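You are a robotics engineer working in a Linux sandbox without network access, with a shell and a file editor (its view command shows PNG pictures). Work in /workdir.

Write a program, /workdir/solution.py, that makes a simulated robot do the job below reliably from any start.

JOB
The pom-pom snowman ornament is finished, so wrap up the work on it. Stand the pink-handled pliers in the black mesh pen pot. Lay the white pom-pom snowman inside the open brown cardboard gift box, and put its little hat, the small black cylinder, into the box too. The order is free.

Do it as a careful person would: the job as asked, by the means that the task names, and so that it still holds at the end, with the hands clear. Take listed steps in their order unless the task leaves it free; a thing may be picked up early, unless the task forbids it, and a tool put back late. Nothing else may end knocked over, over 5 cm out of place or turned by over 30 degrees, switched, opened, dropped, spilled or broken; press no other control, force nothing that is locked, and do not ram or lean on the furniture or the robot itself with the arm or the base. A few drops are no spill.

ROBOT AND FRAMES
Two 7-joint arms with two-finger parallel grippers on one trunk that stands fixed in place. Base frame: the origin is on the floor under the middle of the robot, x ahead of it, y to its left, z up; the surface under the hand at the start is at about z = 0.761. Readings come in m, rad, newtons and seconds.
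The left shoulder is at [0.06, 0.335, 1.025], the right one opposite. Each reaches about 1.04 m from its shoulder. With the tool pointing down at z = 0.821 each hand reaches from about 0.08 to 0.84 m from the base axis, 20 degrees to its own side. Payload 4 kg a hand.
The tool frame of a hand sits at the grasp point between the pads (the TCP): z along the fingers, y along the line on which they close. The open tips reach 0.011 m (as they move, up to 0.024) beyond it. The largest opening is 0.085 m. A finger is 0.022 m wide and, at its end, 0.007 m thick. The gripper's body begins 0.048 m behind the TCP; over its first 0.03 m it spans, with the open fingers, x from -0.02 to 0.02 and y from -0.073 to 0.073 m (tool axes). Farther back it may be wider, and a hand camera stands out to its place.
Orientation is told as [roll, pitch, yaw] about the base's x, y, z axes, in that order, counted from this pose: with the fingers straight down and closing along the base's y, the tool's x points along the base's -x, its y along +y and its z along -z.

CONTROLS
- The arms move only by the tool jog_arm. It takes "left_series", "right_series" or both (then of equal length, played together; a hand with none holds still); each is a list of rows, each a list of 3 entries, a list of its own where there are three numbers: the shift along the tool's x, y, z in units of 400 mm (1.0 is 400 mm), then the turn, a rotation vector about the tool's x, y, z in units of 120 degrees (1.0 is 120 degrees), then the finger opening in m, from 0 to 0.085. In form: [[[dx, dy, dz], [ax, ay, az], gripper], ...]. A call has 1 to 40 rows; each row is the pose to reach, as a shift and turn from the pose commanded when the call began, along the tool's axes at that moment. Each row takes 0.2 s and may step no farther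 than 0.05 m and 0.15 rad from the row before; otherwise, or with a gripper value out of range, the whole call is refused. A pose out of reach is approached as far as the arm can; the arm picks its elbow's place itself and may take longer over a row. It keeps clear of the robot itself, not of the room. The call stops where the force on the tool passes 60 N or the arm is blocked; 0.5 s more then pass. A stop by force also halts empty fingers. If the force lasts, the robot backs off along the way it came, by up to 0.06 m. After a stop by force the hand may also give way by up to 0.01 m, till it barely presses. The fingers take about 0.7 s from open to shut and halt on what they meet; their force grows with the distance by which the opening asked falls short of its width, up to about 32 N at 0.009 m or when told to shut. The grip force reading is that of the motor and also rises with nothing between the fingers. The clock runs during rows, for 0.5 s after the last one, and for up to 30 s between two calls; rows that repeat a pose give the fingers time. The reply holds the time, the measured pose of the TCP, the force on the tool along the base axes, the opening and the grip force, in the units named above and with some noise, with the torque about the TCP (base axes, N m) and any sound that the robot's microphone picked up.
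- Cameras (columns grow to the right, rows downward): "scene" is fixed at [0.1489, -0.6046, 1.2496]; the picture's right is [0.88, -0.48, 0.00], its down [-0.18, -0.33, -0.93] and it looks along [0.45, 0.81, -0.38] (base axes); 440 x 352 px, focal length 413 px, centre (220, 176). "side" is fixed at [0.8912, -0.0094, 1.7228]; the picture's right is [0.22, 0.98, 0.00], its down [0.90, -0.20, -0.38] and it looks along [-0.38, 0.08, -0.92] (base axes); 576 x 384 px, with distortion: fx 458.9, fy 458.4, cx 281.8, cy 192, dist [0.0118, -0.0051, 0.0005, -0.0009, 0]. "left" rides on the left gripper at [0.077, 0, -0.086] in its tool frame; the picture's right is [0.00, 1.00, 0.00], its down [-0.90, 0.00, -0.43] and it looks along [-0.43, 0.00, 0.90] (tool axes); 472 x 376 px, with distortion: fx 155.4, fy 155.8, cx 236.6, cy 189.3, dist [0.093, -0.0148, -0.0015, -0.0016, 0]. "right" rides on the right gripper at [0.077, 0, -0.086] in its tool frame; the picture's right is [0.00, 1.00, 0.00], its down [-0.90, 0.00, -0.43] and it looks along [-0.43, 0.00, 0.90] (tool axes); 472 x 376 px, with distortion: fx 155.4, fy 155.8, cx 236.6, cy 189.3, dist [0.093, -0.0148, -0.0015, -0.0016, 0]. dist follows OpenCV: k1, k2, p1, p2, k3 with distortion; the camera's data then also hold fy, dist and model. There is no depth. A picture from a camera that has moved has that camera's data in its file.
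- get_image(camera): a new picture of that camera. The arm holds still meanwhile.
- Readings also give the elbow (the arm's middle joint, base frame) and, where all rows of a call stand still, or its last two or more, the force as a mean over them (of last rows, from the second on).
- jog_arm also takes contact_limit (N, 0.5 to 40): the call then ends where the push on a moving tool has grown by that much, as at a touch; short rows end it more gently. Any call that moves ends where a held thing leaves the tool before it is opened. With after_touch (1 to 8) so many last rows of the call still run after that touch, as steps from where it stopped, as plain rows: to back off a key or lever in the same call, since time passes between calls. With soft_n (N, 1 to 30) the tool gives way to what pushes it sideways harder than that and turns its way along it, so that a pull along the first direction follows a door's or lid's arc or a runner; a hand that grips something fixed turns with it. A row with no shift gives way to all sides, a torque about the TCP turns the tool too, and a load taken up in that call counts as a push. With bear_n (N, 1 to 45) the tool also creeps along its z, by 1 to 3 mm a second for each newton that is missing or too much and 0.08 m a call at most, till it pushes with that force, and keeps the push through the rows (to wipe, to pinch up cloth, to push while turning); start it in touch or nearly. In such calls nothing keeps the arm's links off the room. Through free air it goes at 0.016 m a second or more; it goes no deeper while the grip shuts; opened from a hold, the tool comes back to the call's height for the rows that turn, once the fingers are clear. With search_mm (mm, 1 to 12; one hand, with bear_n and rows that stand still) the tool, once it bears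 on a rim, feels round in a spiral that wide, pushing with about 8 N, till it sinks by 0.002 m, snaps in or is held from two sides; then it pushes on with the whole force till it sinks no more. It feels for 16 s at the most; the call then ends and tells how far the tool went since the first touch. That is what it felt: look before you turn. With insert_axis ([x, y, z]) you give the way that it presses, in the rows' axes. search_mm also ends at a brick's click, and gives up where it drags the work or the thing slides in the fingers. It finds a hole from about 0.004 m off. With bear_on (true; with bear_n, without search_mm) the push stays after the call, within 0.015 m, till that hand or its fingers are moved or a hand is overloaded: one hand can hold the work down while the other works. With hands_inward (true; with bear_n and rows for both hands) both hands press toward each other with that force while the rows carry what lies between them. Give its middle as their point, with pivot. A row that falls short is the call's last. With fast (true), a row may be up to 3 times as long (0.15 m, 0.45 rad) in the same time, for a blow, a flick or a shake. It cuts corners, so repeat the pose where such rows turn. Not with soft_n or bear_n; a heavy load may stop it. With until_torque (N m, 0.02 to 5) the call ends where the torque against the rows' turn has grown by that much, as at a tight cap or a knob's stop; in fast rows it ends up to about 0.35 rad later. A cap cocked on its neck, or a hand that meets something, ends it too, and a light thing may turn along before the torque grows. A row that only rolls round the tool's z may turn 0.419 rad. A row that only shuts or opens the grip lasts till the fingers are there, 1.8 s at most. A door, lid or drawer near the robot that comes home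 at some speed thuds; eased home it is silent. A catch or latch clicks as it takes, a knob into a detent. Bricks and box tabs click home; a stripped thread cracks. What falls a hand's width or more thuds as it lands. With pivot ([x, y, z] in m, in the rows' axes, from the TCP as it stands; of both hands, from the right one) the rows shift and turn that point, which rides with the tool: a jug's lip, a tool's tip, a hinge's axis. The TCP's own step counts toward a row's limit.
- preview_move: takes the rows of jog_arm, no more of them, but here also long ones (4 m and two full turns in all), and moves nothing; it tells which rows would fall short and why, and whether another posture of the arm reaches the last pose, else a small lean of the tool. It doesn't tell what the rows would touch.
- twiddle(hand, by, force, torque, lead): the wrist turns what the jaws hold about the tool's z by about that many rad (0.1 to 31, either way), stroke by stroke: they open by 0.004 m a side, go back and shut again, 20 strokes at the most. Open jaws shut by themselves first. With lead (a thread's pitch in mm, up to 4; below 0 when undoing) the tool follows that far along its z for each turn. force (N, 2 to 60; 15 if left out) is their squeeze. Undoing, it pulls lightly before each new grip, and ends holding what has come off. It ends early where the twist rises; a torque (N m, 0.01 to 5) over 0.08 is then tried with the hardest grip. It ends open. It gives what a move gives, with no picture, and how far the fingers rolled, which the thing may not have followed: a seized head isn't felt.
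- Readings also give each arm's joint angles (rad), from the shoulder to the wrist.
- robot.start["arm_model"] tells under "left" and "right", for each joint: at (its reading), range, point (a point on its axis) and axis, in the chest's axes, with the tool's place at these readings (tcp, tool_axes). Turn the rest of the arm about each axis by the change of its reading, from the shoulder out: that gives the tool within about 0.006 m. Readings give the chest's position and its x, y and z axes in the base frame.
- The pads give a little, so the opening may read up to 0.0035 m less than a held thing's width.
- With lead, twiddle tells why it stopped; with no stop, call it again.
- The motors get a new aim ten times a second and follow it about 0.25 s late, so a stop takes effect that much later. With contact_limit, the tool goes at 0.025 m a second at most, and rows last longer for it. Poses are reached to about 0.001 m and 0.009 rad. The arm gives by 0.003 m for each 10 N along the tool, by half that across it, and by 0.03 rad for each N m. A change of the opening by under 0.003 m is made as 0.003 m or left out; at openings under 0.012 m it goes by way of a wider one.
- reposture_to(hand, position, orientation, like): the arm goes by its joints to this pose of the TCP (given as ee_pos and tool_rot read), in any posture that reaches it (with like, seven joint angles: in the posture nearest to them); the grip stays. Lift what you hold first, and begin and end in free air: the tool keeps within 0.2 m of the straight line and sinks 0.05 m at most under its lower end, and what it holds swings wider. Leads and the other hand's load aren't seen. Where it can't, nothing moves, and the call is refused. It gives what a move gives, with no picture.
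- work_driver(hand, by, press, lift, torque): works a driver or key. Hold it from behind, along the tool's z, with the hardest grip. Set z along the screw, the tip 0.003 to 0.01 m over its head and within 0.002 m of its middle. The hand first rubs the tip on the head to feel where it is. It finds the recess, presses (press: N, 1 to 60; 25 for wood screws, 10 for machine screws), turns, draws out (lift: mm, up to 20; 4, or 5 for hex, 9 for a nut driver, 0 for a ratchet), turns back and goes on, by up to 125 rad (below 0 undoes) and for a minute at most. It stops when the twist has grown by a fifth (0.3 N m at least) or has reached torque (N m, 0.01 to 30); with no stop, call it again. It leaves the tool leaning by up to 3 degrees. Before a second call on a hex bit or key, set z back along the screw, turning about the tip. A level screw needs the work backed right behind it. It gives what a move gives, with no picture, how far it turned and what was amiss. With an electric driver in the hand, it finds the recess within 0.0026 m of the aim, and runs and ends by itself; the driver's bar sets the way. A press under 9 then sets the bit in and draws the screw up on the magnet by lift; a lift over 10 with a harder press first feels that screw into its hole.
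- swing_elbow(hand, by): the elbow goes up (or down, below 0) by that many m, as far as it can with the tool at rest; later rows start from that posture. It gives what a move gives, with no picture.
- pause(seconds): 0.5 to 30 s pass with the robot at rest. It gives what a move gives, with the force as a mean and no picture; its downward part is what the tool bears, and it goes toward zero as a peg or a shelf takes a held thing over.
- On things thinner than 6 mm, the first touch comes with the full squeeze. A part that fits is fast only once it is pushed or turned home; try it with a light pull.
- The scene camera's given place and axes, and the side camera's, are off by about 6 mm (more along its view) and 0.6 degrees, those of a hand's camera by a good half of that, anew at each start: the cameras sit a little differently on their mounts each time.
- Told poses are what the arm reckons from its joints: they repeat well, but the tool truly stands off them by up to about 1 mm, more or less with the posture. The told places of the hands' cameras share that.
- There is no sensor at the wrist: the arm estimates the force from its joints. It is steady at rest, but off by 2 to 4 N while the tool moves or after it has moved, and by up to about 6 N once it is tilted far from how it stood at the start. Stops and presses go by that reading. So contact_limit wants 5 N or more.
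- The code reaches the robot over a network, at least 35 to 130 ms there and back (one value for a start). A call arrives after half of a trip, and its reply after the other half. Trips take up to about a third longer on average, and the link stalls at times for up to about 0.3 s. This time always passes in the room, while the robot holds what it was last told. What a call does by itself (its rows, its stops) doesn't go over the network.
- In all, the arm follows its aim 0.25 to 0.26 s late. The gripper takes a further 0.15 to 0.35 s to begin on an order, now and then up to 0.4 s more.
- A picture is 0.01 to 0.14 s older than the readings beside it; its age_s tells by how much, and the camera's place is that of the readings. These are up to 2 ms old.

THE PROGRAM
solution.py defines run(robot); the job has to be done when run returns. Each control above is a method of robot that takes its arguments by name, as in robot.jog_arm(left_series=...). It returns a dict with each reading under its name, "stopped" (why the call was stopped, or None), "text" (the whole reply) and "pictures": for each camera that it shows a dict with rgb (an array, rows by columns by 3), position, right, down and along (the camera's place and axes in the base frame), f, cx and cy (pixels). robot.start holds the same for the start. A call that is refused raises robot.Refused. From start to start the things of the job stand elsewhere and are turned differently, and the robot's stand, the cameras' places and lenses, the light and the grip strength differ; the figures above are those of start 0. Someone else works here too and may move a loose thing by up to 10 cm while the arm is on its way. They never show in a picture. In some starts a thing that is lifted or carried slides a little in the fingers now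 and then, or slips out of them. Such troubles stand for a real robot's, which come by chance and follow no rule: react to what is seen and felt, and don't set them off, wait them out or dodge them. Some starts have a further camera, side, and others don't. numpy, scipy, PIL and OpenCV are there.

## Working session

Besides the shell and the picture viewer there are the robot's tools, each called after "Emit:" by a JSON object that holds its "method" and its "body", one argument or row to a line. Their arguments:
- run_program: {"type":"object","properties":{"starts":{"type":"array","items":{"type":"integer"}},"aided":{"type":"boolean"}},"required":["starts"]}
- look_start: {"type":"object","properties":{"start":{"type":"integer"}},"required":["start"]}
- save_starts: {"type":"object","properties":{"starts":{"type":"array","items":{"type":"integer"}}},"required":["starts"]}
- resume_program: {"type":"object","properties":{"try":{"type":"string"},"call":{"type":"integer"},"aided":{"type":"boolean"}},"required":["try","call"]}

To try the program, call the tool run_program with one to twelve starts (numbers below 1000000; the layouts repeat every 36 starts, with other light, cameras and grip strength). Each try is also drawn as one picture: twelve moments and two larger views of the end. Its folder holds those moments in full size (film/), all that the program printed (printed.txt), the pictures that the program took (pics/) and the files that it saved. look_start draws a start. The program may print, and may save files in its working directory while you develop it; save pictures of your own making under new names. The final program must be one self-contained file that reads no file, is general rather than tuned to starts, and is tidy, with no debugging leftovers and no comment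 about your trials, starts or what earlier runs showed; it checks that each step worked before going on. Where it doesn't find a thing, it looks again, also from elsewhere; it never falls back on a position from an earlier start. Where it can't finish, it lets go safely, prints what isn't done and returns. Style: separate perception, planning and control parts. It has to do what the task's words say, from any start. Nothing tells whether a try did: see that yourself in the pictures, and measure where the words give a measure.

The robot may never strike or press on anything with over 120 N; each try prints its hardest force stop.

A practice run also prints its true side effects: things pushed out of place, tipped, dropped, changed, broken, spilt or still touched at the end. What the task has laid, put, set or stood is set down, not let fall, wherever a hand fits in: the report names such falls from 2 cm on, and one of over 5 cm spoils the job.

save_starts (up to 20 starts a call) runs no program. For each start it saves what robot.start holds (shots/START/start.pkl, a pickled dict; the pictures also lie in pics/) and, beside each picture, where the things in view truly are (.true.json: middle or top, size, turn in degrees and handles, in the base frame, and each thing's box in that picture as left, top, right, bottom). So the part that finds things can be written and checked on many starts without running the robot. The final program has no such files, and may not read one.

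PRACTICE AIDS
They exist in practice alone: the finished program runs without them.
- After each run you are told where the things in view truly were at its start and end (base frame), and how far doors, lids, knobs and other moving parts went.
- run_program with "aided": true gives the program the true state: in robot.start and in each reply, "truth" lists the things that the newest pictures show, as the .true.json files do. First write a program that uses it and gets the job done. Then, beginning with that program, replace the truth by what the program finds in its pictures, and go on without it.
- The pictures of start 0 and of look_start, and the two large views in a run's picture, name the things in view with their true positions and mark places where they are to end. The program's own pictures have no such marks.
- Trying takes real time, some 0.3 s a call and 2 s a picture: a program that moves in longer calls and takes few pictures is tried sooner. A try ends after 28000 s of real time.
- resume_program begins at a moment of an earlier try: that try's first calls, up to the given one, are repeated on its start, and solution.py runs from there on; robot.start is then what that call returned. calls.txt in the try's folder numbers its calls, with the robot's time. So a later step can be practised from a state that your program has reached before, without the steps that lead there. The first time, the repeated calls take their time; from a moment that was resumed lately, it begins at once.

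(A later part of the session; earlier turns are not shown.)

```bash
cd /workdir && cat src/22_fit.py && cat src/40_control.py
```

```text
@dataclass
class Kind:
    """What a thing looks like: convex parts in its own frame, by colour cue; the first cue is the main one."""
    layers: dict
    solid: list             # convex parts that a hand has to keep clear of
    rest: float             # height of its frame over what it lies on
    headings: np.ndarray
    covers: tuple           # cues of what may stand in front of it
    enough: float = 0.5     # the least agreement at which it counts as found
    badge: float = 0.4      # how much of the agreement hangs on the second cue
    spread: float = 0.0     # the angle by which the pliers stand open
    meshed: bool = False    # whether half-transparent walls join its parts

    @property
    def points(self):
        return np.concatenate(self.solid)

    @property
    def middle(self):
        return (self.points.min(axis=0) + self.points.max(axis=0)) / 2


def handle_lines(spread):
    return [(np.c_[HANDLE_LINE * [1, side], np.zeros(len(HANDLE_LINE))] - PLIERS_PIVOT) @ turn(side * spread / 2 * UP)
            + PLIERS_PIVOT for side in (1, -1)]


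def handle_parts(spread):
    bead = sphere(HANDLE_RADIUS, 30)
    return [np.r_[a + bead, b + bead] for line in handle_lines(spread) for a, b in zip(line, line[1:])]


def pliers_kind(spread):
    handles = handle_parts(spread)
    return Kind({"pink": handles, "black": [PLIERS_JAWS]}, handles + [PLIERS_HEAD, PLIERS_JAWS],
                PLIERS_HEAD[:, 2].max(), np.arange(0, 360, 10) * DEG, ("brown", "red"), 0.50, spread=spread)


def standing_pliers_kind(spread):
    """The ends of the handles, which show over the rim of the pot."""
    ends = [part for part in handle_parts(spread) if part[:, 0].mean() < -0.09]
    return Kind({"pink": ends}, ends, 0.0, np.arange(0, 360, 30) * DEG, ("red",), 0.40, spread=spread)


def rim_parts():
    rings = np.stack([circle(radius, z, 16) for radius in (POT_RADIUS - 0.003, POT_RADIUS)
                      for z in (POT_HEIGHT - 0.005, POT_HEIGHT)], axis=1)
    return list(np.concatenate([rings, np.roll(rings, 1, axis=0)], axis=1))


def wall_parts():
    (x, y), heights = BOX_SIZE[:2] / 2, (0, BOX_SIZE[2])
    return [wall for side in (1, -1) for wall in (cuboid((side * x, side * (x - BOX_WALL)), (-y, y), heights),
                                                  cuboid((-x, x), (side * y, side * (y - BOX_WALL)), heights))]


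def ball_parts(fluff):
    return [centre + sphere(radius + fluff) for centre, radius in zip(BALL_CENTRES, BALL_RADII)]


HAT_PART = cylinder(HAT_RADIUS, -HAT_HEIGHT / 2, HAT_HEIGHT / 2)
POT_BASE = cylinder(POT_RADIUS, 0, POT_FLOOR)
PLIERS_HEAD = cuboid((-0.047, -0.015), (-0.010, 0.010), (-0.005, 0.005))
PLIERS_JAWS = np.r_[PLIERS_HEAD[4:], cuboid((0,), (-0.003, 0.003), (-0.003, 0.003))]
FLAT_DISC = cylinder(0.019, 0, 0.002)
YARN_RADIUS = 0.046
YARN_BALL = sphere(YARN_RADIUS)
ROUND = np.zeros(1)
KINDS = {
    "box": Kind({"brown": [np.concatenate(wall_parts())]}, wall_parts(),
                0.0, np.arange(0, 180, 15) * DEG, ("fluffy", "red", "black", "pink"), 0.60),
    "pot": Kind({"mesh": [POT_BASE], "wire": rim_parts()}, [POT_BASE] + rim_parts(),
                0.0, ROUND, ("brown", "red", "pink"), 0.42, badge=0.8, meshed=True),
    "pliers": pliers_kind(0.0),
    "snowman": Kind({"fluffy": ball_parts(FLUFF), "orange": [NOSE + sphere(0.004, 30)]}, ball_parts(0),
                    BALL_RADII[0], np.arange(0, 360, 20) * DEG, ("gaudy", "glare"), 0.38, badge=0.3),
    "hat": Kind({"black": [HAT_PART]}, [HAT_PART], HAT_HEIGHT / 2, ROUND, ("brown", "red", "pink"), 0.50),
}
FORMS = {name: [kind] for name, kind in KINDS.items()}
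FORMS["pliers"] += [pliers_kind(spread) for spread in np.arange(4, 39, 4) * DEG]
YARN = Kind({"woolly": [YARN_BALL]}, [YARN_BALL], YARN_RADIUS, ROUND, ("brown", "red", "glare"))
LOOKALIKES = {"hat": Kind({"black": [FLAT_DISC]}, [FLAT_DISC], 0.0, ROUND, KINDS["hat"].covers), "snowman": YARN}
IN_POT = [standing_pliers_kind(spread) for spread in np.arange(0, 17, 4) * DEG]
IN_BOX = {
    "hat": replace(KINDS["hat"], covers=()),
    "snowman": replace(KINDS["snowman"], layers={"pale": ball_parts(FLUFF)}, covers=(), enough=0.45),
}
BOX_OPENING = cuboid(*np.outer(BOX_SIZE[:2] / 2 - BOX_WALL, (-1, 1)), BOX_SIZE[2:])
CONTAINERS = {"hat": "box", "snowman": "box", "pliers": "pot"}


def silhouette(outlines, shape):
    """The share of each pixel that convex point sets cover."""
    mask = np.zeros(shape, np.uint8)
    for points in np.int32(np.rint(outlines * 16)):
        cv2.fillConvexPoly(mask, cv2.convexHull(points), 255, cv2.LINE_AA, 4)
    return mask / np.float32(255)


def uncovered(view, kind):
    """Where a view would show this kind of thing if it were there."""
    return view.clear * (1 - view.cue(*kind.covers))


class Patch:
    """The part of a view around a thing, ready for comparing poses of that thing with it."""

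    def __init__(self, view, kind, pose):
        self.view, self.kind = view, kind
        self.parts = {cue: np.array(parts) for cue, parts in kind.layers.items()}
        pixels = view.project(carry(pose, kind.points))
        self.scale = view.scale(carry(pose, kind.middle))
        margin, size = 0.03 * self.scale + 3, np.array(view.shape[::-1])
        self.corner = np.clip(pixels.min(axis=0) - margin, 0, size - 2).astype(int)
        end = np.clip(pixels.max(axis=0) + margin, self.corner + 2, size).astype(int)
        window = np.s_[self.corner[1]:end[1], self.corner[0]:end[0]]
        self.clear, in_sight = np.float32(view.clear[window]), uncovered(view, kind)[window]
        found = {cue: view.cue(cue)[window] for cue in self.parts}
        self.pros = {cue: found[cue] * self.clear for cue in self.parts}
        self.cons = {cue: (1 - found[cue]) * in_sight for cue in self.parts}
        self.gains = {cue: blur(self.pros[cue] - self.cons[cue], 1.2) for cue in self.parts}

    def _outlines(self, pose, cue):
        return self.view.project(carry(pose, self.parts[cue])) - self.corner

    def score(self, pose):
        """Pixels that speak for a pose, less those that speak against it."""
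        return sum(np.vdot(silhouette(self._outlines(pose, cue), gain.shape), gain)
                   for cue, gain in self.gains.items())

    def belies(self, pose):
        """Whether a good part of the thing's place is in sight and shows little of its main colour."""
        cue = next(iter(self.parts))
        inside = silhouette(self._outlines(pose, cue), self.clear.shape)
        return np.vdot(inside, self.cons[cue] - 3 * self.pros[cue]) > 0.2 * inside.sum()

    def _nudged(self, outlines, cue):
        """Outlines shifted by the pixel or two that a camera's place may be off."""
        gain = self.gains[cue]
        scores = cv2.matchTemplate(np.pad(gain, 2), silhouette(outlines, gain.shape), cv2.TM_CCORR)
        return outlines + np.subtract(cv2.minMaxLoc(scores)[3], 2)

    def judge(self, pose):
        """How much of the thing is in sight, and how well its colours fill its outline and end there."""
        sights, contrasts, badge = [], [], self.kind.badge
        walls = self.view.project(carry(pose, self.kind.points))[None] - self.corner
        walls = silhouette(walls[:int(self.kind.meshed)], self.clear.shape)
        for cue, pros in self.pros.items():
            outlines = self._nudged(self._outlines(pose, cue), cue)
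            inside = silhouette(outlines, self.clear.shape)
            core = inside * blur(inside, 1.2) ** 3
            around = (cv2.dilate(inside, disc(max(2.5, 0.008 * self.scale)))
                      * (1 - cv2.dilate(np.maximum(inside, walls), disc(1))))
            framed = np.mean((outlines >= 0).all(axis=-1) & (outlines < self.clear.shape[::-1]).all(axis=-1))
            seen, seen_around = np.vdot(core, pros + self.cons[cue]), np.vdot(around, self.clear)
            sights.append(framed * seen / (core.sum() + 0.1))
            contrasts.append(np.vdot(core, pros) / (seen + 0.1) - np.vdot(around, pros) / (seen_around + 1))
        if len(sights) == 1:
            return sights[0], contrasts[0]
        return sights[0] * (1 - badge * (1 - sights[1])), contrasts[0] * (1 - badge * sights[1] * (1 - contrasts[1]))


SLIDE, RISE, LOOSE = [0, 1, 5], [0, 1, 2, 5], [0, 1, 2, 3, 4, 5]    # of three shifts and three turns
BETWEEN_PADS = [0, 2, 4]


def fit(kind, views, pose, free=SLIDE, about=None, stiffness=0.01):
    """The pose nearby at which the thing's outline suits the views best.

    It is free to shift and turn along some axes of a frame, by default upright ones at its middle.
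    """
    patches = [patch for patch in (Patch(view, kind, pose) for view in views) if patch.clear.any()]
    about = frame(carry(pose, kind.middle)) if about is None else about
    relative, reach = np.linalg.inv(about) @ pose, np.ptp(kind.points, axis=0).max() / 2
    free = [axis for axis in free if axis < 3 or len(kind.headings) > 1]

    def posed(values):
        step = np.zeros(6)
        step[free] = values
        return about @ frame(step[:3], turn(step[3:] / reach)) @ relative

    def cost(values):
        moved = posed(values)
        return np.sum(stiffness * (1000 * values) ** 2) - sum(patch.score(moved) for patch in patches)

    values = np.zeros(len(free))
    for size in (0.006, 0.002):
        simplex = values + size * np.r_[np.zeros((1, len(free))), np.eye(len(free))]
        values = optimize.minimize(cost, values, method="Nelder-Mead",
                                   options=dict(initial_simplex=simplex, xatol=size / 8, fatol=np.inf)).x
    return posed(values)


def evidence(kind, views, pose):
    return sum(Patch(view, kind, pose).score(pose) for view in views)


def fit_form(forms, kind, views, pose, free=SLIDE):
    """Like fit, for a thing that has several forms; gives the form that suits best and its pose."""
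    pose = fit(kind, views, pose, free)
    for _ in forms[1:]:
        best = max(forms, key=lambda form: evidence(form, views, pose) * (1 - 0.3 * form.spread))
        if best is kind:
            break
        kind, pose = best, fit(best, views, pose, free)
    return kind, pose


def right_way_round(kind, views, pose):
    """Form and pose of the pliers; their handles look much the same when they are turned end for end."""
    turned = pose @ frame([2 * HANDLE_LINE[3, 0], 0, 0], turn(np.pi * UP))
    finds = (kind, pose), fit_form(FORMS["pliers"], KINDS["pliers"], views, turned)
    return max(finds, key=lambda find: evidence(find[0], views, find[1]))


def fit_held(name, views, tool, expected):
    """Like fit, for a thing between the pads; the heavy jaws of the pliers may have swung far down."""
    kind = KINDS[name]
    if name != "pliers":
        return fit(kind, views, expected, BETWEEN_PADS, tool, stiffness=1.0)
    hinge, swings = tool @ frame(0.008 * UP), np.arange(-60, 61, 5)
    poses = hinge @ frame(rotation=turn(np.outer(swings * DEG, [0, 1, 0]))) @ np.linalg.inv(hinge) @ expected
    scores = [evidence(kind, views, pose) for pose in poses] - np.abs(swings)
    return fit(kind, views, poses[np.argmax(scores)], LOOSE, hinge, stiffness=np.array([2, 1, 2, 0.3, 0.3, 0.3]))


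def displacement(kind, before, after):
    """How far a thing's points lie apart in two poses, on average."""
    return np.linalg.norm(carry(after, kind.points) - carry(before, kind.points), axis=1).mean()


def agreement(kind, views, pose):
    """From 0 to 1: how well the views that have the thing in sight bear out this pose."""
    patches = [Patch(view, kind, pose) for view in views]
    sight, contrast = np.reshape([patch.judge(pose) for patch in patches], (-1, 2)).T
    weights = sight ** 2 * np.minimum([patch.scale / 500 for patch in patches], 1) ** 2
    return np.sum(weights * contrast) / (np.sum(weights) + 0.05)


def witnesses(kind, views, pose):
    """From how many viewpoints a thing is seen in this pose."""
    verdicts = {view: Patch(view, kind, pose).judge(pose) for view in views}
    return len(distinct([view for view, (sight, contrast) in verdicts.items()
                         if sight > 0.4 and contrast > 0.6 * kind.enough], 0.10))


def shows_both_balls(views, pose):
    """Whether head and body of a snowman each look fluffy in one view at least."""
    cores = [(centre + sphere(0.8 * radius))[None] for centre, radius in zip(carry(pose, BALL_CENTRES), BALL_RADII)]
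    return all(any(view.sample(view.cue("fluffy") * view.clear, core).mean() > 0.6 for view in views)
               for core in cores)


def consensus(views, cue, plane, kind=None):
    """The mean of a cue over the views that see each point of a plane, sharper views counting more."""
    total, seen = 0, 0
    for view in views:
        weight = np.minimum(view.focal[0] / np.maximum(view.depth(plane), 0.05) / 500, 1.5) ** 2
        found = view.cue(cue) * view.clear
        total = total + weight * view.sample(found, plane)
        seen = seen + weight * view.sample(np.maximum(found, uncovered(view, kind)) if kind else view.clear, plane)
    return np.float32(total / (seen + 0.2))


def guesses(kind, views, base, count):
    """The likeliest poses of a thing that lies at a height, found by its outline from above."""
    grid, half = Grid(*WORK_AREA, 0.003), 40
    poses = [frame(UP * (base + kind.rest), turn(angle * UP)) @ frame(kind.middle * [-1, -1, 0])
             for angle in kind.headings]
    scores = np.zeros((len(poses),) + grid.shape, np.float32)
    for weight, (cue, parts) in zip((1.0, 0.25), kind.layers.items()):
        found = consensus(views, cue, grid.plane(base + kind.rest + np.mean(parts, axis=(0, 1))[2]), kind)
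        for score, pose in zip(scores, poses):
            inside = silhouette(carry(pose, parts)[..., 1::-1] / grid.cell + half, (2 * half + 1,) * 2)
            around = cv2.dilate(inside, disc(4)) - cv2.dilate(inside, disc(1))
            score += weight * cv2.filter2D(found, -1, inside / inside.sum() - around / around.sum())
    results = []
    for _ in range(count):
        k, i, j = np.unravel_index(scores.argmax(), scores.shape)
        results.append(shifted(poses[k], np.r_[grid.xy[i, j], 0]))
        alike = np.abs(wrap(kind.headings - kind.headings[k])) < 60 * DEG
        scores[alike, max(i - 10, 0):i + 11, max(j - 10, 0):j + 11] = -1
    return results
# ======================================================================================
# Control
# ======================================================================================

class Setback(Exception):
    """A step did not go as planned; the scene has to be looked at anew."""


class DeadEnd(Setback):
    """The same step cannot simply be tried again."""


class Rig:
    """The robot, its two arms and its latest readings."""

    def __init__(self, robot):
        self.robot, self.readings = robot, robot.start
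        self.arms = {side: Arm(self, side) for side in SIDES}
        self.fixed_cameras = [name for name in robot.start["pictures"] if name not in SIDES]

    def call(self, control, **arguments):
        try:
            reply = getattr(self.robot, control)(**arguments)
        except self.robot.Refused as refusal:
            raise Setback(f"{control} was refused ({refusal})") from refusal
        if "left_ee_pos" in reply:
            self.readings = reply
        return reply

    def picture(self, camera):
        return self.call("get_image", camera=camera)["pictures"][camera]


class Arm:
    """Motions of one arm and its gripper."""

    ROWS_A_CALL = 40
    TOUCH_FORCE = 6.0
    HOLD_FORCE = 0.8

    def __init__(self, rig, side):
        self.rig, self.side = rig, side
        self.model = Kinematics(rig.readings, side)
        self.opening = FULL_OPENING

    def read(self, name):
        return self.rig.readings[f"{self.side}_{name}"]

    @property
    def pose(self):
        return tool_pose(self.rig.readings, self.side)

    def _series(self, path):
        inverse = np.linalg.inv(self.pose)
        steps = [inverse @ pose for pose in path]
        return {self.side + "_series": [
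            [(step[:3, 3] / 0.4).tolist(), (turn_vector(step[:3, :3]) / (120 * DEG)).tolist(),
             float(self.opening)] for step in steps]}

    def _follow(self, path, **options):
        """Runs along closely spaced poses; tells why it stopped early, if it did."""
        while path:
            here = self.pose
            leg = list(itertools.takewhile(lambda pose: gap_between(here, pose)[1] < 3.0,
                                           path[:self.ROWS_A_CALL]))
            if not leg:
                return "the hand is far from its path"
            stopped = self.rig.call("jog_arm", **self._series(leg), **options)["stopped"]
            if stopped:
                return stopped
            path = path[len(leg):]
        return None

    def _line(self, goal, step):
        start = self.pose
        distance, angle = gap_between(start, goal)
        swing = turn_vector(start[:3, :3].T @ goal[:3, :3])
        count = int(max(1, np.ceil(distance / step), np.ceil(angle / (3 * step))))
        return [frame(start[:3, 3] + t * (goal[:3, 3] - start[:3, 3]), start[:3, :3] @ turn(t * swing))
                for t in np.arange(1, count + 1) / count]

    def _arc(self, goal, joints, outline, step):
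        """The way on which all joints turn evenly, with hand and load kept from sagging."""
        start, now = self.pose, np.array(self.read("joint angles"))
        shares = np.linspace(0, 1, 201)
        poses = [self.model.chain(now + t * (joints - now))[0] for t in shares]
        first, last = start[:3, 3] - poses[0][:3, 3], goal[:3, 3] - poses[-1][:3, 3]
        floor = min(lowest(start, outline), lowest(goal, outline))
        poses = [over(self.model, shifted(pose, first + t * (last - first)), outline, floor)
                 for t, pose in zip(shares, poses)]
        gaps = np.array([gap_between(a, b) for a, b in zip(poses, poses[1:])])
        progress = np.cumsum(np.maximum(gaps[:, 0] / step, gaps[:, 1] / (3 * step)))
        marks = np.linspace(0, progress[-1], int(np.ceil(progress[-1])) + 1)[1:-1]
        return [poses[i] for i in np.searchsorted(progress, marks) + 1] + [goal]

    def near(self, goal, distance=0.006, angle=2 * DEG):
        off, turned = gap_between(self.pose, goal)
        return off < distance and turned < angle

    def move(self, goal, step=0.03):
        """A straight move through free air."""
        stopped = self._follow(self._line(goal, step))
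        if stopped or not self.near(goal):
            raise Setback(f"the {self.side} hand did not get through ({stopped or 'out of reach'})")

    def feel(self, goal):
        """A slow straight move that ends at a touch; tells how far short of the goal it ended."""
        self._follow(self._line(goal, 0.02), contact_limit=self.TOUCH_FORCE)
        return gap_between(self.pose, goal)[0]

    def travel(self, goal, outline, step=0.04):
        """A long move through free air, to the arm's usual posture for the goal."""
        joints = self.model.solve(goal)
        if joints is None:
            raise Setback(f"the {self.side} arm cannot reach its goal")
        stopped = self._follow(self._arc(goal, joints, outline, step))
        if stopped or not self.near(goal, 0.02, 6 * DEG):
            raise Setback(f"the {self.side} hand did not get through ({stopped or 'out of reach'})")
        if not self.near(goal):
            self.move(goal)

    def grip(self, opening):
        self.opening = opening
        self._follow([self.pose])

    def is_empty(self):
        """Whether nothing is between the fingers; if they feel nothing, they close further to make sure."""
        if not self.holds():
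            self.grip(self.opening / 2)
        return not self.holds()

    def holds(self, widths=(0.002, FULL_OPENING)):
        """Whether the fingers press on something about this wide."""
        return self.read("grasp_force") > self.HOLD_FORCE and widths[0] < self.read("grip_width") < widths[1]
```

```bash
cd /workdir && cat src/30_planning.py; cat dev/inhand.py; cat dev/per.py; cat dev/hooks.py
```

```text
# ======================================================================================
# Planning
# ======================================================================================

class Terrain:
    """How much room there is around points over a part of the table."""

    STEP = 0.003
    AMPLE = 0.015

    def __init__(self, scene, centre, without=(), reach=0.20):
        self.grid = Grid.around(centre, reach, reach / 100)
        heights, self.clutter, self.bare = scene.heights(self.grid, without)
        layers = [np.uint8(heights > z) for z in np.arange(TABLE_Z, SAFE_Z + 0.02, self.STEP)]
        inside, outside = ([cv2.distanceTransform(layer ^ flip, cv2.DIST_L2, 5) for layer in layers] for flip in (0, 1))
        self.rooms = np.minimum(np.subtract(outside, inside) * self.grid.cell - self.grid.cell / 2, self.AMPLE)

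    def room(self, points):
        """For each set of points, their least level distance from anything that stands about as high."""
        layers = np.clip((points[..., 2] - TABLE_Z) // self.STEP - 1, 0, len(self.rooms) - 1).astype(int)
        return self.rooms[(layers, *self.grid.index(points))].min(axis=-1)

    def crowding(self, poses, points):
        """For each pose of some points, a cost that grows as their room shrinks."""
        room = in_batches(self.room, poses, points)
        return np.where(room > -0.002, ((self.AMPLE - room) / 0.005) ** 2, np.inf)

    def litter(self, points):
        """For each set of points, the share that lies over thin clutter."""
        return self.clutter[self.grid.index(points)].mean(axis=-1)

    def is_bare(self, points):
        """For each set of points, whether all lie over the bare table."""
        return self.bare[self.grid.index(points)].all(axis=-1)


@dataclass(frozen=True)
class Grip:
    """One way of holding a thing: the openings, and how far the fingertips pass the point held."""
    ready: float
    shut: float
    held: float
    release: float
    depth: float
    widths: tuple               # the readings that go with a sound hold
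    makeshift: bool = False     # whether it serves only to move the thing to a better place on the table


HAT_GRIP = Grip(ready=0.048, shut=0.012, held=0.023, release=0.032, depth=0.002, widths=(0.017, 0.034))
BODY_GRIP = Grip(ready=0.066, shut=0.022, held=0.022, release=0.058, depth=0.008, widths=(0.015, 0.050))
HEAD_GRIP = Grip(ready=0.056, shut=0.016, held=0.016, release=0.048, depth=0.007, widths=(0.010, 0.042))
HANDLES_GRIP = Grip(ready=0.070, shut=0.036, held=0.053, release=0.072, depth=0.012, widths=(0.042, 0.060))
TIGHT_HANDLES_GRIP = replace(HANDLES_GRIP, ready=0.063)
JOINT_GRIP = Grip(ready=0.040, shut=0.006, held=0.020, release=0.040, depth=0.010, widths=(0.013, 0.030),
                  makeshift=True)
ONE_HANDLE_GRIP = Grip(ready=0.026, shut=0.002, held=0.010, release=0.026, depth=0.010, widths=(0.005, 0.018),
                       makeshift=True)


@dataclass
class Grasp:
    side: str
    grip: Grip
    in_hand: np.ndarray     # the thing's pose in the tool frame

    def tool(self, pose):
        """The tool pose that goes with a pose of the thing."""
        return pose @ np.linalg.inv(self.in_hand)


def fingertips(opening):
    half = opening / 2
    return cuboid((-0.011, 0.011), (-half - 0.007, -half, half, half + 0.007), (tip_reach(opening),))


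def off_the_table(tools, grip):
    """Tool poses, raised so far that the fingertips at most brush the table as they shut."""
    tips = np.r_[fingertips(grip.ready), fingertips(grip.held)]
    return raised(tools, np.maximum(TABLE_Z - 0.0015 - lowest(tools, tips), 0))


def pinch(points, rotations, grip):
    """Tool poses that have points between the pads."""
    return off_the_table(frame(points, rotations) @ frame((grip.depth - tip_reach(grip.held)) * UP), grip)


def hat_grasps(kind, pose):
    """From any side; beside a wall the pads may have to stand off its middle."""
    yaw, pitch, roll = combinations(np.arange(0, 360, 15), np.arange(-48, 49, 8), (-8, 0, 8)).T * DEG
    rotations, costs = hand_down(yaw, pitch, roll), (pitch / (25 * DEG)) ** 2 + (roll / (6 * DEG)) ** 2
    for offset in (0.0, -0.006, 0.006):
        yield (HAT_GRIP, pinch(pose[:3, 3] + offset * level(yaw), rotations, HAT_GRIP), costs + (offset / 0.002) ** 2)


def snowman_grasps(kind, pose):
    for grip, centre, widest, cost in zip((BODY_GRIP, HEAD_GRIP), carry(pose, BALL_CENTRES), (40, 30), (0, 5)):
        way, skew, pitch, roll = combinations((0, 180), np.arange(-widest, widest + 1, 10),
                                              np.arange(-48, 49, 8), (-20, -10, 0, 10, 20)).T * DEG
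        yield (grip, pinch(centre, hand_down(heading(pose[:3, 0]) + way + skew, pitch, roll), grip),
               cost + (skew / (35 * DEG)) ** 2 + (skew / (35 * DEG)) ** 8
               + (pitch / (25 * DEG)) ** 2 + (roll / (15 * DEG)) ** 2)


def pliers_grasps(kind, pose):
    """Across both handles, best with the camera away from the jaws; or across the joint, which shuts them."""
    bank = np.arcsin(pose[2, 1]) * np.sign(pose[2, 2])
    axes = yaw_pitch_roll(heading(pose[:3, 0]), 0, bank * (abs(bank) > 12 * DEG))
    for grip, best, offsets, cost in ((HANDLES_GRIP, 0.113, np.arange(-0.018, 0.023, 0.005), 0),
                                      (TIGHT_HANDLES_GRIP, 0.113, np.arange(-0.018, 0.023, 0.005), 2),
                                      (JOINT_GRIP, 0.036, (-0.005, 0.0), 0)):
        grip = replace(grip, ready=grip.ready + kind.spread * (best + PLIERS_PIVOT[0] + 0.011))
        if grip.ready > FULL_OPENING:
            continue
        offset, way, skew, slope = combinations(offsets, (1, -1), np.array([-8, 0, 8]) * DEG,
                                                np.arange(-35, 36, 7) * DEG).T
        rotations = axes @ hand_down(np.arccos(-way) + skew, -way * slope)
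        yield (grip, pinch(carry(pose, np.outer(best + offset, [-1, 0, 0])), rotations, grip),
               cost + (offset / 0.012) ** 2 + (skew / (6 * DEG)) ** 2 + 4 * (way < 0)
               + (slope / (20 * DEG)) ** 2 + (slope / (30 * DEG)) ** 6)
    yield from one_handle_grasps(kind, pose)


def one_handle_grasps(kind, pose):
    """The last resort: these need little room, and serve to lift the pliers out of a tight spot."""
    way, skew, pitch, roll = combinations((0, 180), (-24, -12, 0, 12, 24), np.arange(-32, 57, 8),
                                          (-16, -8, 0, 8, 16)).T * DEG
    costs = 30 + (skew / (8 * DEG)) ** 2 + (pitch / (15 * DEG)) ** 2 + (roll / (8 * DEG)) ** 2
    for line, k in itertools.product(carry(pose, handle_lines(kind.spread)), (2, 3, 4)):
        rotations = hand_down(heading(line[k + 1] - line[k - 1]) + way + skew, pitch, roll)
        yield ONE_HANDLE_GRIP, pinch(line[k], rotations, ONE_HANDLE_GRIP), costs + 2 * k


GRASPS = {"hat": hat_grasps, "snowman": snowman_grasps, "pliers": pliers_grasps}


def strain(model, tools, rise=0.075):
    """A cost for poses near the arm's limits; the hand has to come straight down onto them over some height."""
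    stretch = np.maximum(model.stretch(tools), model.stretch(raised(tools, rise)))
    twist, flex, roll = np.abs([model.wrist_angles(raised(tools, height)) for height in (0.0, 0.16)]).max(axis=0)
    crossing = -np.sign(model.shoulder[1]) * tools[..., 1, 3]
    wrist_height = model.wrist(tools)[..., 2] + model.shoulder[2] - TABLE_Z
    cost = (ramp(stretch, 0.69, 0.73) + 3 * ramp(stretch, 0.38, 0.27) + ramp(roll, 2.3, 3.0)
            + 4 * ramp(twist, 0.9, 1.5) + 4 * ramp(crossing, 0.0, 0.5) + 4 * ramp(wrist_height, 0.15, 0.10))
    possible = (stretch < model.STRETCH) & (stretch > 0.27) & (roll < 2.88) & (flex < 1.95) & (wrist_height > 0.10)
    return np.where(possible, cost, np.inf)


def pick_costs(terrain, tools, grip):
    """How near the hand comes to other things on the way in and while it shuts."""
    swept = np.concatenate([hand_points(opening, 0.007) for opening in np.linspace(grip.ready, grip.held, 3)])
    span = np.linspace(grip.held / 2, grip.ready / 2 + 0.007, 8)
    floor = cuboid(np.linspace(-0.012, 0.012, 9), np.r_[-span, span], (tip_reach(grip.held),))
    low_tips = lowest(tools, fingertips(grip.held)) < TABLE_Z + 0.008
    costs = terrain.crowding(tools, swept) + 40 * low_tips * terrain.litter(carry(tools, floor))
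    return np.where(lowest(tools, np.concatenate(WRIST_PARTS)) > TABLE_Z + 0.010, costs, np.inf)


def cheapest_reachable(model, tools, costs):
    """The cost and pose of the best of some poses for which the arm has a posture."""
    for k in np.argsort(costs)[:12]:
        if np.isfinite(costs[k]) and model.solve(tools[k]) is not None:
            return costs[k], tools[k]
    return np.inf, None


class BoxSetDowns:
    """Ways to set the hat or the snowman down on the floor of the box."""

    INNER = BOX_SIZE[:2] / 2 - BOX_WALL
    MARGIN = 0.005
    FALL = 0.013        # the most that a thing may sink when it is let go

    def __init__(self, scene, name):
        self.name, self.box, kind = name, scene.poses["box"], KINDS[name]
        self.terrain = Terrain(scene, self.box[:3, 3], without=(name, "box"))
        self.neighbour = next((carry(np.linalg.inv(self.box) @ scene.poses[other], KINDS[other].points)
                               for other in ("hat", "snowman") if other != name and scene.is_stowed(other)), None)
        rolls = (-14, -7, 0, 7, 14) if name == "hat" else (-30, -20, -10, 0, 10, 20, 30)
        yaw, pitch, roll, gap = (combinations(np.arange(0, 360, 10), (-14, -7, 0, 7, 14), rolls, (0, 4, 8, 11))
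                                 * [DEG, DEG, DEG, 0.001]).T
        poses = frame(rotation=yaw_pitch_roll(yaw, pitch, roll))
        poses = raised(poses, BOX_FLOOR + 0.001 + gap - lowest(poses, kind.points))
        fall = carry(poses, kind.points.mean(axis=0, keepdims=True))[:, 0, 2] - BOX_FLOOR - kind.rest
        costs = (fall / 0.008) ** 2 + (pitch / (20 * DEG)) ** 2 + (roll / (max(rolls) * DEG)) ** 2
        self.poses, self.costs = poses[fall < self.FALL], costs[fall < self.FALL]

    def _bounds(self, points):
        """Between which places a set of points can be shifted in the box without touching a wall."""
        deep = (points[..., 2] < BOX_SIZE[2] + 0.002)[..., None]
        return np.stack([-self.INNER - np.where(deep, points[..., :2], np.inf).min(axis=1),
                         self.INNER - np.where(deep, points[..., :2], -np.inf).max(axis=1)], axis=1)

    def _place_costs(self, poses):
        """The hat goes toward a corner, so that the snowman finds room beside it."""
        if self.name == "hat":
            centres, radii = poses[:, None, :3, 3], HAT_RADIUS
            costs = (self.INNER - HAT_RADIUS - np.abs(centres[:, 0, :2])) @ [1 / 0.02, 1 / 0.003]
        else:
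            centres, radii, costs = carry(poses, BALL_CENTRES), BALL_RADII, 0
        if self.neighbour is None:
            return costs + np.zeros(len(poses))
        outline = cv2.convexHull(np.float32(self.neighbour[:, :2]))[::2, 0]
        gaps = np.linalg.norm(centres[:, :, None, :2] - outline, axis=-1).min(axis=-1) - radii
        return costs + np.maximum(0.002 - gaps, 0).sum(axis=-1) / 0.003

    def best(self, model, grasp):
        near = model.stretch(self.box @ grasp.tool(self.poses)) < model.STRETCH + 0.02
        poses, costs = self.poses[near], self.costs[near]
        hand = hand_points(grasp.grip.release, 0.012)
        outline = np.r_[carry(np.linalg.inv(grasp.in_hand), hand), KINDS[self.name].points[::2]]
        low, high = in_batches(self._bounds, np.float32(poses), np.float32(outline)).swapaxes(0, 1)
        slack = np.minimum((high - low) / 2, self.MARGIN)
        costs += (((self.MARGIN - slack) / 0.002) ** 2).sum(axis=1)
        keep = [k for k in np.argsort(costs)[:600] if slack[k].min() > -0.001]
        if not keep:
            return np.inf, None
        shares = combinations((0.5, 0, 1), (0.5, 0, 1))[:, None]
        spots = (low + slack)[keep] * (1 - shares) + (high - slack)[keep] * shares
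        poses = shifted(poses[keep], np.dstack([spots, np.zeros(spots.shape[:2])])).reshape(-1, 4, 4)
        tools = self.box @ grasp.tool(poses)
        costs = (costs[keep] + 0.2 * np.abs(shares - 0.5).sum(axis=-1)).ravel()
        costs += self._place_costs(poses) + strain(model, tools)
        keep = np.argsort(costs)[:150]
        return cheapest_reachable(model, tools[keep], costs[keep] + self.terrain.crowding(tools[keep], hand))


def face_to_hand(poses, grasp):
    """Poses of the pliers, turned over if they were lying on their other face when they were taken."""
    return poses @ frame(rotation=turn([np.pi * (grasp.in_hand[2, 2] > 0), 0, 0]))


def drawn_back(tools):
    """Tool poses with the fingers drawn out from around the standing pliers, and no lower than before."""
    return shifted(tools, np.maximum(-0.10 * tools[..., :3, 2], [-np.inf, -np.inf, 0]))


class PotSetDowns:
    """Ways to stand the pliers in the pot: jaws on its floor, handles leaning a little away from the hand."""

    REACH = 1.0     # farther out, the shoulder hardly bears a level hand

    def __init__(self, scene, name):
        pot = scene.poses["pot"][:3, 3]
        self.terrain = Terrain(scene, pot, without=(name,), reach=0.45)
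        nearest = min(np.linalg.norm((pot - model.shoulder)[:2]) for model in scene.models.values())
        self.reach = max(self.REACH, nearest + 0.01)
        toward, slant, drop = combinations(np.arange(0, 360, 10) * DEG, np.array([0, 6, 11, 16]) * DEG,
                                           (0.0, 0.005, 0.010)).T
        foot = np.minimum(0.018 - (POT_HEIGHT - POT_FLOOR) * np.tan(slant), 0)
        self.poses = frame(pot + foot[:, None] * level(toward) + np.outer(POT_FLOOR + 0.001 + drop, UP),
                           yaw_pitch_roll(toward + np.pi, np.pi / 2 - slant, 0))
        self.costs = ((slant - 6 * DEG) / (5 * DEG)) ** 2 + (drop / 0.006) ** 2

    def best(self, model, grasp):
        if np.linalg.norm(grasp.in_hand[:3, 3]) < POT_HEIGHT - 0.02:
            return np.inf, None
        tools = grasp.tool(face_to_hand(self.poses, grasp))
        outward = tools[:, :3, 3] - model.shoulder
        sideways = wrap(heading(tools[:, :3, 2]) - heading(outward))
        costs = self.costs + (sideways / (45 * DEG)) ** 2 + strain(model, tools, rise=0.12)
        costs[np.linalg.norm(outward[:, :2], axis=1) > self.reach] = np.inf
        hand = hand_points(grasp.grip.release, 0.007)
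        costs += np.maximum(self.terrain.crowding(tools, hand), self.terrain.crowding(drawn_back(tools), hand))
        return cheapest_reachable(model, tools, costs)


class TableSetDowns:
    """Ways to lay a thing down on a free part of the table, from where it is easy to take on to its container."""

    def __init__(self, scene, name):
        kind, container = KINDS[name], scene.poses[CONTAINERS[name]][:3, 3]
        self.name, here = name, carry(scene.poses[name], kind.middle)
        self.terrain = Terrain(scene, here, without=(name,), reach=0.36)
        steps = np.arange(-0.24, 0.25, 0.03)
        x, y, yaw = combinations(steps, steps, np.arange(0, 360, 30) * DEG).T
        places = np.c_[here[0] + x, here[1] + y, np.full(len(x), TABLE_Z + kind.rest + 0.002)]
        poses = frame(places, yaw_pitch_roll(yaw, 0, 0)) @ frame(-kind.middle * [1, 1, 0])
        model = min(scene.models.values(), key=lambda model: np.linalg.norm(model.shoulder - container))
        costs, forms = np.hypot(x, y) / 0.05, (kind, scene.kinds[name])
        for form in forms:
            grip, tools, efforts = next(GRASPS[name](form, poses[0]))
            onward = poses @ np.linalg.inv(poses[0]) @ tools[np.argmin(efforts)]
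            costs += (3 * strain(model, onward) + self.terrain.crowding(poses, form.points[::8])
                      + self.terrain.crowding(onward, 1.15 * hand_points(grip.ready, 0.012)))
        below = carry(poses, np.concatenate([form.points[::8] for form in forms]))
        usable = np.isfinite(costs) & self.terrain.is_bare(below) & (self.terrain.litter(below) == 0)
        self.poses, self.costs = poses[usable], costs[usable] / len(forms)

    def best(self, model, grasp):
        tools = off_the_table(grasp.tool(face_to_hand(self.poses, grasp)), grasp.grip)
        hand = hand_points(grasp.grip.ready, 0.012)
        return cheapest_reachable(model, tools, self.costs + strain(model, tools) + self.terrain.crowding(tools, hand))


SET_DOWNS = {"box": BoxSetDowns, "pot": PotSetDowns}


def plan_grasp(scene, name, sides, set_downs):
    """The grasp that is best for picking a thing up and setting it down again, or None."""
    pose = scene.poses[name]
    terrain = Terrain(scene, carry(pose, KINDS[name].middle), without=(name,))
    astride = scene.kinds[name].spread and terrain.room(carry(pose, KINDS[name].points)) < -0.006
    options = []
    for grip, tools, costs in GRASPS[name](scene.kinds[name], pose):
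        if grip.makeshift and not isinstance(set_downs, TableSetDowns):
            continue
        if astride and grip != ONE_HANDLE_GRIP:
            continue    # shutting the pliers would clamp what stands between their handles
        costs = costs + pick_costs(terrain, tools, grip)
        for side in sides:
            totals = costs + strain(scene.models[side], tools)
            options += [(totals[k], side, grip, tools[k]) for k in np.flatnonzero(np.isfinite(totals))]
    best, best_cost, easiest, tried = None, np.inf, np.inf, set()
    for cost, side, grip, tool in sorted(options, key=lambda option: option[0]):
        grasp = Grasp(side, grip, np.linalg.inv(tool) @ pose)
        alike = (side, grip, *grasp.in_hand[:3, 2:].round(3).ravel() + 0.0)
        if best and (cost + easiest > best_cost + 1.5 or len(tried) > 30):
            break
        if alike in tried or scene.models[side].solve(tool) is None:
            continue
        tried.add(alike)
        set_down_cost = set_downs.best(scene.models[side], grasp)[0]
        easiest = min(easiest, set_down_cost)
        if cost + set_down_cost < best_cost:
            best, best_cost = grasp, cost + set_down_cost
    return best


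def over(model, tool, outline, height):
    """The pose straight over a tool pose at which hand and load are above a height."""
    return model.within_reach(raised(tool, max(height - lowest(tool, outline), 0)))


def lookout(model, tool, outline, height):
    """A pose on the way to a set-down from which the hand's camera sees the container past the load."""
    ahead = heading(tool[:3, 2])
    excess = np.arccos(np.clip(-tool[2, 2], -1, 1)) - 40 * DEG
    if excess > 10 * DEG:
        tipped = frame(tool[:3, 3] - 0.12 * level(ahead), lean(-excess, ahead) @ tool[:3, :3])
        if model.solve(tipped := over(model, tipped, outline, height)) is not None:
            return tipped
    return over(model, tool, outline, height)


def park_pose(model, work):
    """Where an idle hand is out of the other's way and out of the cameras' sight."""
    side = np.sign(model.shoulder[1])
    place = np.array([0.38, side * np.clip(side * work[1] + 0.45, 0.2, 0.48), 1.34])
    return frame(place, hand_down(heading(place - model.shoulder), 35 * DEG))


def survey_poses(model, centre):
    """Two viewpoints from which a hand's camera sees the table around a place."""
    side, ahead = np.sign(model.shoulder[1]), heading(centre - model.shoulder)
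    foot = model.shoulder * [1, 1, 0]
    return [frame(foot + 0.52 * level(ahead + side * 15 * DEG) + 1.05 * UP,
                  lean(15 * DEG, ahead - side * 45 * DEG) @ hand_down(ahead - side * 90 * DEG)),
            frame(foot + 0.66 * level(ahead) + 1.02 * UP, hand_down(ahead, 35 * DEG))]


def close_viewpoints(model, centre):
    """Viewpoints around a place, for what the survey leaves hidden."""
    ahead = heading(centre - model.shoulder)
    for forward, across, facing in ((-0.08, 0, 0), (0, 0.16, -90), (0, -0.16, 90), (-0.26, 0, 0), (0.10, 0, 0)):
        place = (centre + forward * level(ahead) + across * level(ahead + np.pi / 2)) * [1, 1, 0] + 1.0 * UP
        poses = [frame(place, lean(tilt * DEG, ahead) @ hand_down(ahead + facing * DEG)) for tilt in range(0, 50, 10)]
        yield next((pose for pose in poses if model.stretch(pose) < model.STRETCH), model.within_reach(poses[-1]))


exec(open('/workdir/dev/per.py').read())
n=0
for d in sorted(sum([glob.glob('/workdir/runs/%s*'%a) for a in sys.argv[2:]],[])):
    try: L=pickle.load(open(d+'/log.pkl','rb'))['log']
    except Exception: continue
    out=[]; name=sys.argv[1]
    for i,e in enumerate(L):
        if e['load'] and e['load']['name']==name:
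            s=e['load']['side']; T=tool_pose(e['readings'],s); p=carry(np.linalg.inv(T),e['truth'][NAMES[name]]['centre'])
            out.append((i,(1e3*(p-e['load']['in_hand'][:3,3])).round().astype(int).tolist(),round(1e3*e['readings'][s+'_grip_width'],1),round(e['readings'][s+'_grasp_force'])))
    n+=1
    if any(np.linalg.norm(o[1])>5 for o in out): print(d.split('/')[-1],out)
    elif out and (min(o[2] for o in out)<23.5 or min(o[3] for o in out)<18): print(d.split("/")[-1],"w",[o[2:] for o in out])
print(n)
import sys,glob,time,pickle
sys.path.insert(0,'/workdir/dev')
from common import save,tile,label
import common
for f in sorted(glob.glob('/workdir/src/[0-3]*.py')): exec(compile(open(f).read(),f,'exec'))
np.set_printoptions(precision=1,suppress=True,linewidth=220)
_vi=View.__init__
def _vinit(s,name,p,*a):
    _vi(s,name,p,*a); K=np.array([[s.focal[0],0,s.centre[0]],[0,s.focal[1],s.centre[1]],[0,0,1]]); s.rgb=cv2.undistort(p['rgb'],K,np.array(p.get('dist',np.zeros(5)),float))
View.__init__=_vinit
def logs():
    return sorted(glob.glob('/workdir/runs/007_start1/log.pkl')+glob.glob('/workdir/runs/007_start18/log.pkl')+glob.glob('/workdir/runs/008*/log.pkl'))
def load_views(path):
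    L=pickle.load(open(path,'rb')); st=L['start']
    models={s:Kinematics(st,s) for s in SIDES}
    cal=Calibration(st['pictures']); mounts=cal.mounts
    views=[]; tints={n:[] for n in st['pictures']}
    for n,p in st['pictures'].items():
        v=View(n,p,mounts,robot_parts(st,models,n),tints[n]); v.tag='start'; views.append(v)
    for e in L['log']:
        v=View(e['cam'],e['pic'],mounts,robot_parts(e['readings'],models,e['cam']),tints[e['cam']]); v.tag=e['tag']; v.truth=e['truth']; views.append(v)
    return views,cal,L['log'][-1]['truth']
def shown(v):
    im=v.rgb.copy()
    im[~v.clear]=im[~v.clear]*0.7+np.array([0,0,70])
    return im
NAMES={'box':'gift box','pot':'pen pot','pliers':'cutting pliers','snowman':'pom-pom snowman','hat':'toy hat crown','yarn':'yarn ball'}
def true_pose(name,T):
    t=T[NAMES[name]]; c=np.array(t['centre']); k=KINDS[name]
    yaw=t.get('yaw',0)*DEG if name in('box','pliers') else 0
    if name=='snowman':
        yaw=(20 if abs(T['glue gun']['yaw']-48)<10 else -25)*DEG if 'glue gun' in T else 20*DEG
        c=c-0.018*level(yaw)
    if name=='pliers': c=c+0.078*level(yaw)+0.0098*level(yaw-np.pi/2)
    return frame([c[0],c[1],TABLE_Z+k.rest],turn(yaw*UP))
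def err(name,p,T):
    t=true_pose(name,T); m=[-0.12,0,0] if name=='pliers' else [0,0,0]
    d=(carry(p,m)-carry(t,m))
    if name in('pliers','snowman','box'): d=d@t[:3,:3]
    a=wrap(heading(p[:3,0])-heading(t[:3,0]))
    if name=='box': a=wrap(2*a)/2
    return np.r_[d[:2]*1e3,a/DEG]
def draw(v,name,p,im=None,col=(0,255,0),z=2):
    if im is None: im=cv2.resize(shown(v),None,fx=z,fy=z,interpolation=cv2.INTER_CUBIC)
    for part in sum(KINDS[name].layers.values(),[]):
        h=cv2.convexHull(np.float32((v.project(carry(p,part))+.5)*z-.5)); cv2.polylines(im,[np.int32(h*16)],True,col,1,cv2.LINE_AA,4)
    return im
def crop(v,name,p,size=(240,200),z=2,im=None):
    c=(v.project(carry(p,KINDS[name].middle))+.5)*z
    return cv2.getRectSubPix(draw(v,name,p,z=z) if im is None else im,size,np.clip(c,0,2000).tolist())
def load_scene(path,upto=None):
    L=pickle.load(open(path,'rb')); st=L['start']
    sc=Scene(st['pictures'],{s:Kinematics(st,s) for s in SIDES})
    for v in sc.add(st['pictures'],st): v.tag='start'
    for e in L['log']:
        if upto and not upto(e): break
        sc.add({e['cam']:e['pic']},e['readings'])[0].tag=e['tag']
    return sc,L['log'][-1]['truth'],L
def hmap(sc,grid,without):
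    h,c,b=sc.heights(grid,without)
    im=cv2.applyColorMap(np.uint8(np.clip((h-TABLE_Z)/0.11,0,1)*255),cv2.COLORMAP_TURBO)[...,::-1].copy(); im[h==0]=255; im[(c>0)&(h==0)]=90
    return im[::-1,::-1]
class Run:
    def __init__(s,name,calibrate=6):
        L=pickle.load(open(f'/workdir/runs/{name}/log.pkl','rb')); s.name=name; s.log=L['log']; s.start=L['start']
        s.models={k:Kinematics(s.start,k) for k in SIDES}; s.sc=Scene(s.log[0]['pics'],s.models)
        for e in s.log[:calibrate]: s.sc.add(e['pics'],e['readings'])
    def views(s,i):
        e=s.log[i]; vs=[View(n,p,s.sc.calibration.mounts,robot_parts(e['readings'],s.models,n),s.sc.tints[n]) for n,p in e['pics'].items()]
        return vs
    def pose(s,i,name):
        return next(e['poses'][name] for e in s.log[i::-1] if name in e['poses'])
def gray(a): return np.uint8(np.dstack([np.clip(a,0,1)]*3)*255)
def around(v,point,im,half=0.075,size=160):
    c=v.project(np.array(point)); r=half*v.scale(np.array(point)); k=size/2/r
    return cv2.warpAffine(im,np.array([[k,0,size/2-k*c[0]],[0,k,size/2-k*c[1]]]),(size,size),flags=cv2.INTER_CUBIC)

# ---- development only ----
import pickle as _pk, copy as _copy, time as _time, traceback as _tb, sys as _sys
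import faulthandler as _fh, resource as _rs; _FH=open('fault.log','w'); _fh.enable(_FH); _ST=open('log.stream','wb')
_LOG=[]; _TRUTH={}; _F=open('calls.log','w'); _STATE={'t':0}
_NAMES={'box':'gift box','pot':'pen pot','pliers':'cutting pliers','snowman':'pom-pom snowman','hat':'toy hat crown'}
def _w(*a): print(*a,file=_F,flush=True)
def _r(a,n=0): return np.round(np.array(a,float),n).tolist() if n else np.rint(np.array(a,float)).astype(int).tolist()
def _note(reply):
    for t in reply.get('truth') or []:
        if ('top' in t and t['name']=='gift box') or t['name']=='pipe cleaner': continue
        _TRUTH[t['name']]={k:v for k,v in t.items() if k!='box'}
def _who():
    return '/'.join(f.name for f in _tb.extract_stack() if f.name in('survey','locate','pick','place','recover','lay_down','use','rise','let_go'))
_call=Rig.call
def _logged(self,control,**a):
    r=_call(self,control,**a); _note(r)
    if control!='get_image':
        h=a.get('hand') or ('left' if 'left_series' in a else 'right'); _STATE['t']=r['t']
        _w('%.0f'%r['t'],_who(),h[0],len(a.get(h+'_series',[])),'G' if 'contact_limit' in a else '',_r(np.array(r[h+'_ee_pos'])*1e3),_r(np.array(r[h+'_tool_rot'])/DEG),'q',_r(r[h+'_joint angles'],1),'F',_r(r[h+'_ft_force']),'w',r[h+'_grip_width'],r[h+'_grasp_force'],r['stopped'] or '',' '.join(l for l in r['text'].split('\n') if 'sound' in l or 'heard' in l or 'short' in l))
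    return r
Rig.call=_logged
_add=Scene.add
def _logged_add(self,pictures,readings):
    e=dict(pics={k:dict(v) for k,v in pictures.items()},readings={k:v for k,v in readings.items() if k not in('pictures','truth','text','arm_model')},truth=dict(_TRUTH),tag=_who(),t=_STATE['t'],
           poses=dict(self.poses),load=self.load and dict(vars(self.load)),since=dict(self.since))
    _LOG.append(0); _pk.dump(e,_ST); _ST.flush(); v=_add(self,pictures,readings); s=''
    if self.load:
        d=self.load.in_hand@np.linalg.inv(e['load']['in_hand'])
        k=KINDS[self.load.name]; vs=[View(n,p,self.calibration.mounts,robot_parts(readings,self.models,n),list(self.tints[n])) for n,p in pictures.items() if n==self.load.side]
        P=tool_pose(readings,self.load.side); s='load %s seen %s merit %.2f slid %.0f d%s %s'%(self.load.name,not self.load.astray,agreement(k,vs,P@self.load.in_hand),1e3*displacement(k,self.load.in_hand,e['load']['in_hand']),_r((self.load.in_hand-e['load']['in_hand'])[:3,3]*1e3),_r(turn_vector(d[:3,:3])/DEG))
    _w('   look',len(_LOG)-1,list(pictures),s); _FH.write('%d %d\n'%(len(_LOG)-1,_rs.getrusage(0).ru_maxrss//1024)); _FH.flush(); return v
Scene.add=_logged_add
_confirm=Scene.confirm
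def _logged_confirm(self,name,views):
    b=self.poses[name]; s=self.sight(name,views); ok=_confirm(self,name,views); k=self.kinds[name]
    if not ok:
        n=fit(k,views,b); _w('      UNCONFIRMED',name,'sight %.2f agree %.2f shift %.0f'%(s,agreement(k,views,n),1e3*displacement(k,b,n)))
    return ok
Scene.confirm=_logged_confirm
_search=Scene.search
def _logged_search(self,name):
    ok=_search(self,name); t=_TRUTH.get(_NAMES[name],{}).get('centre',[0,0,0]); p=self.poses.get(name)
    _w('      search',name,len(self.views)-self.since[name],'views',(_r(carry(p,KINDS[name].middle)*1e3),'tilt',_r(np.arccos(np.clip(p[2,2],-1,1))/DEG),'agree %.2f'%agreement(IN_POT[0] if name=='pliers' and self.is_stowed(name) else self.kinds[name],self._best_views(name,p),p),*(['spread',_r(self.kinds[name].spread/DEG)] if self.kinds[name].spread else []),'stowed' if self.is_stowed(name) else '') if ok else 'NOT FOUND','true',_r(np.array(t)*1e3)); return ok
Scene.search=_logged_search
_plan=plan_grasp
def plan_grasp(scene,name,*a):
    t=_time.process_time(); g=_plan(scene,name,*a)
    _w('      plan',name,g and (g.side,_r(g.grip.ready*1e3),'tilt',_r(np.arccos(min(1,-g.tool(scene.poses[name])[2,2]))/DEG)),'%.1fs'%(_time.process_time()-t)); return g
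_run=run; SETBACKS=Setback
def run(robot):
    _note(robot.start); _pk.dump({k:v for k,v in robot.start.items() if k!='pictures'},_ST); pass
    try: _run(robot)
    finally:
        print('t %.0f looks %d cpu %.0f mem %d'%(_STATE['t'],len(_LOG),_time.process_time(),_rs.getrusage(0).ru_maxrss//1024))
```

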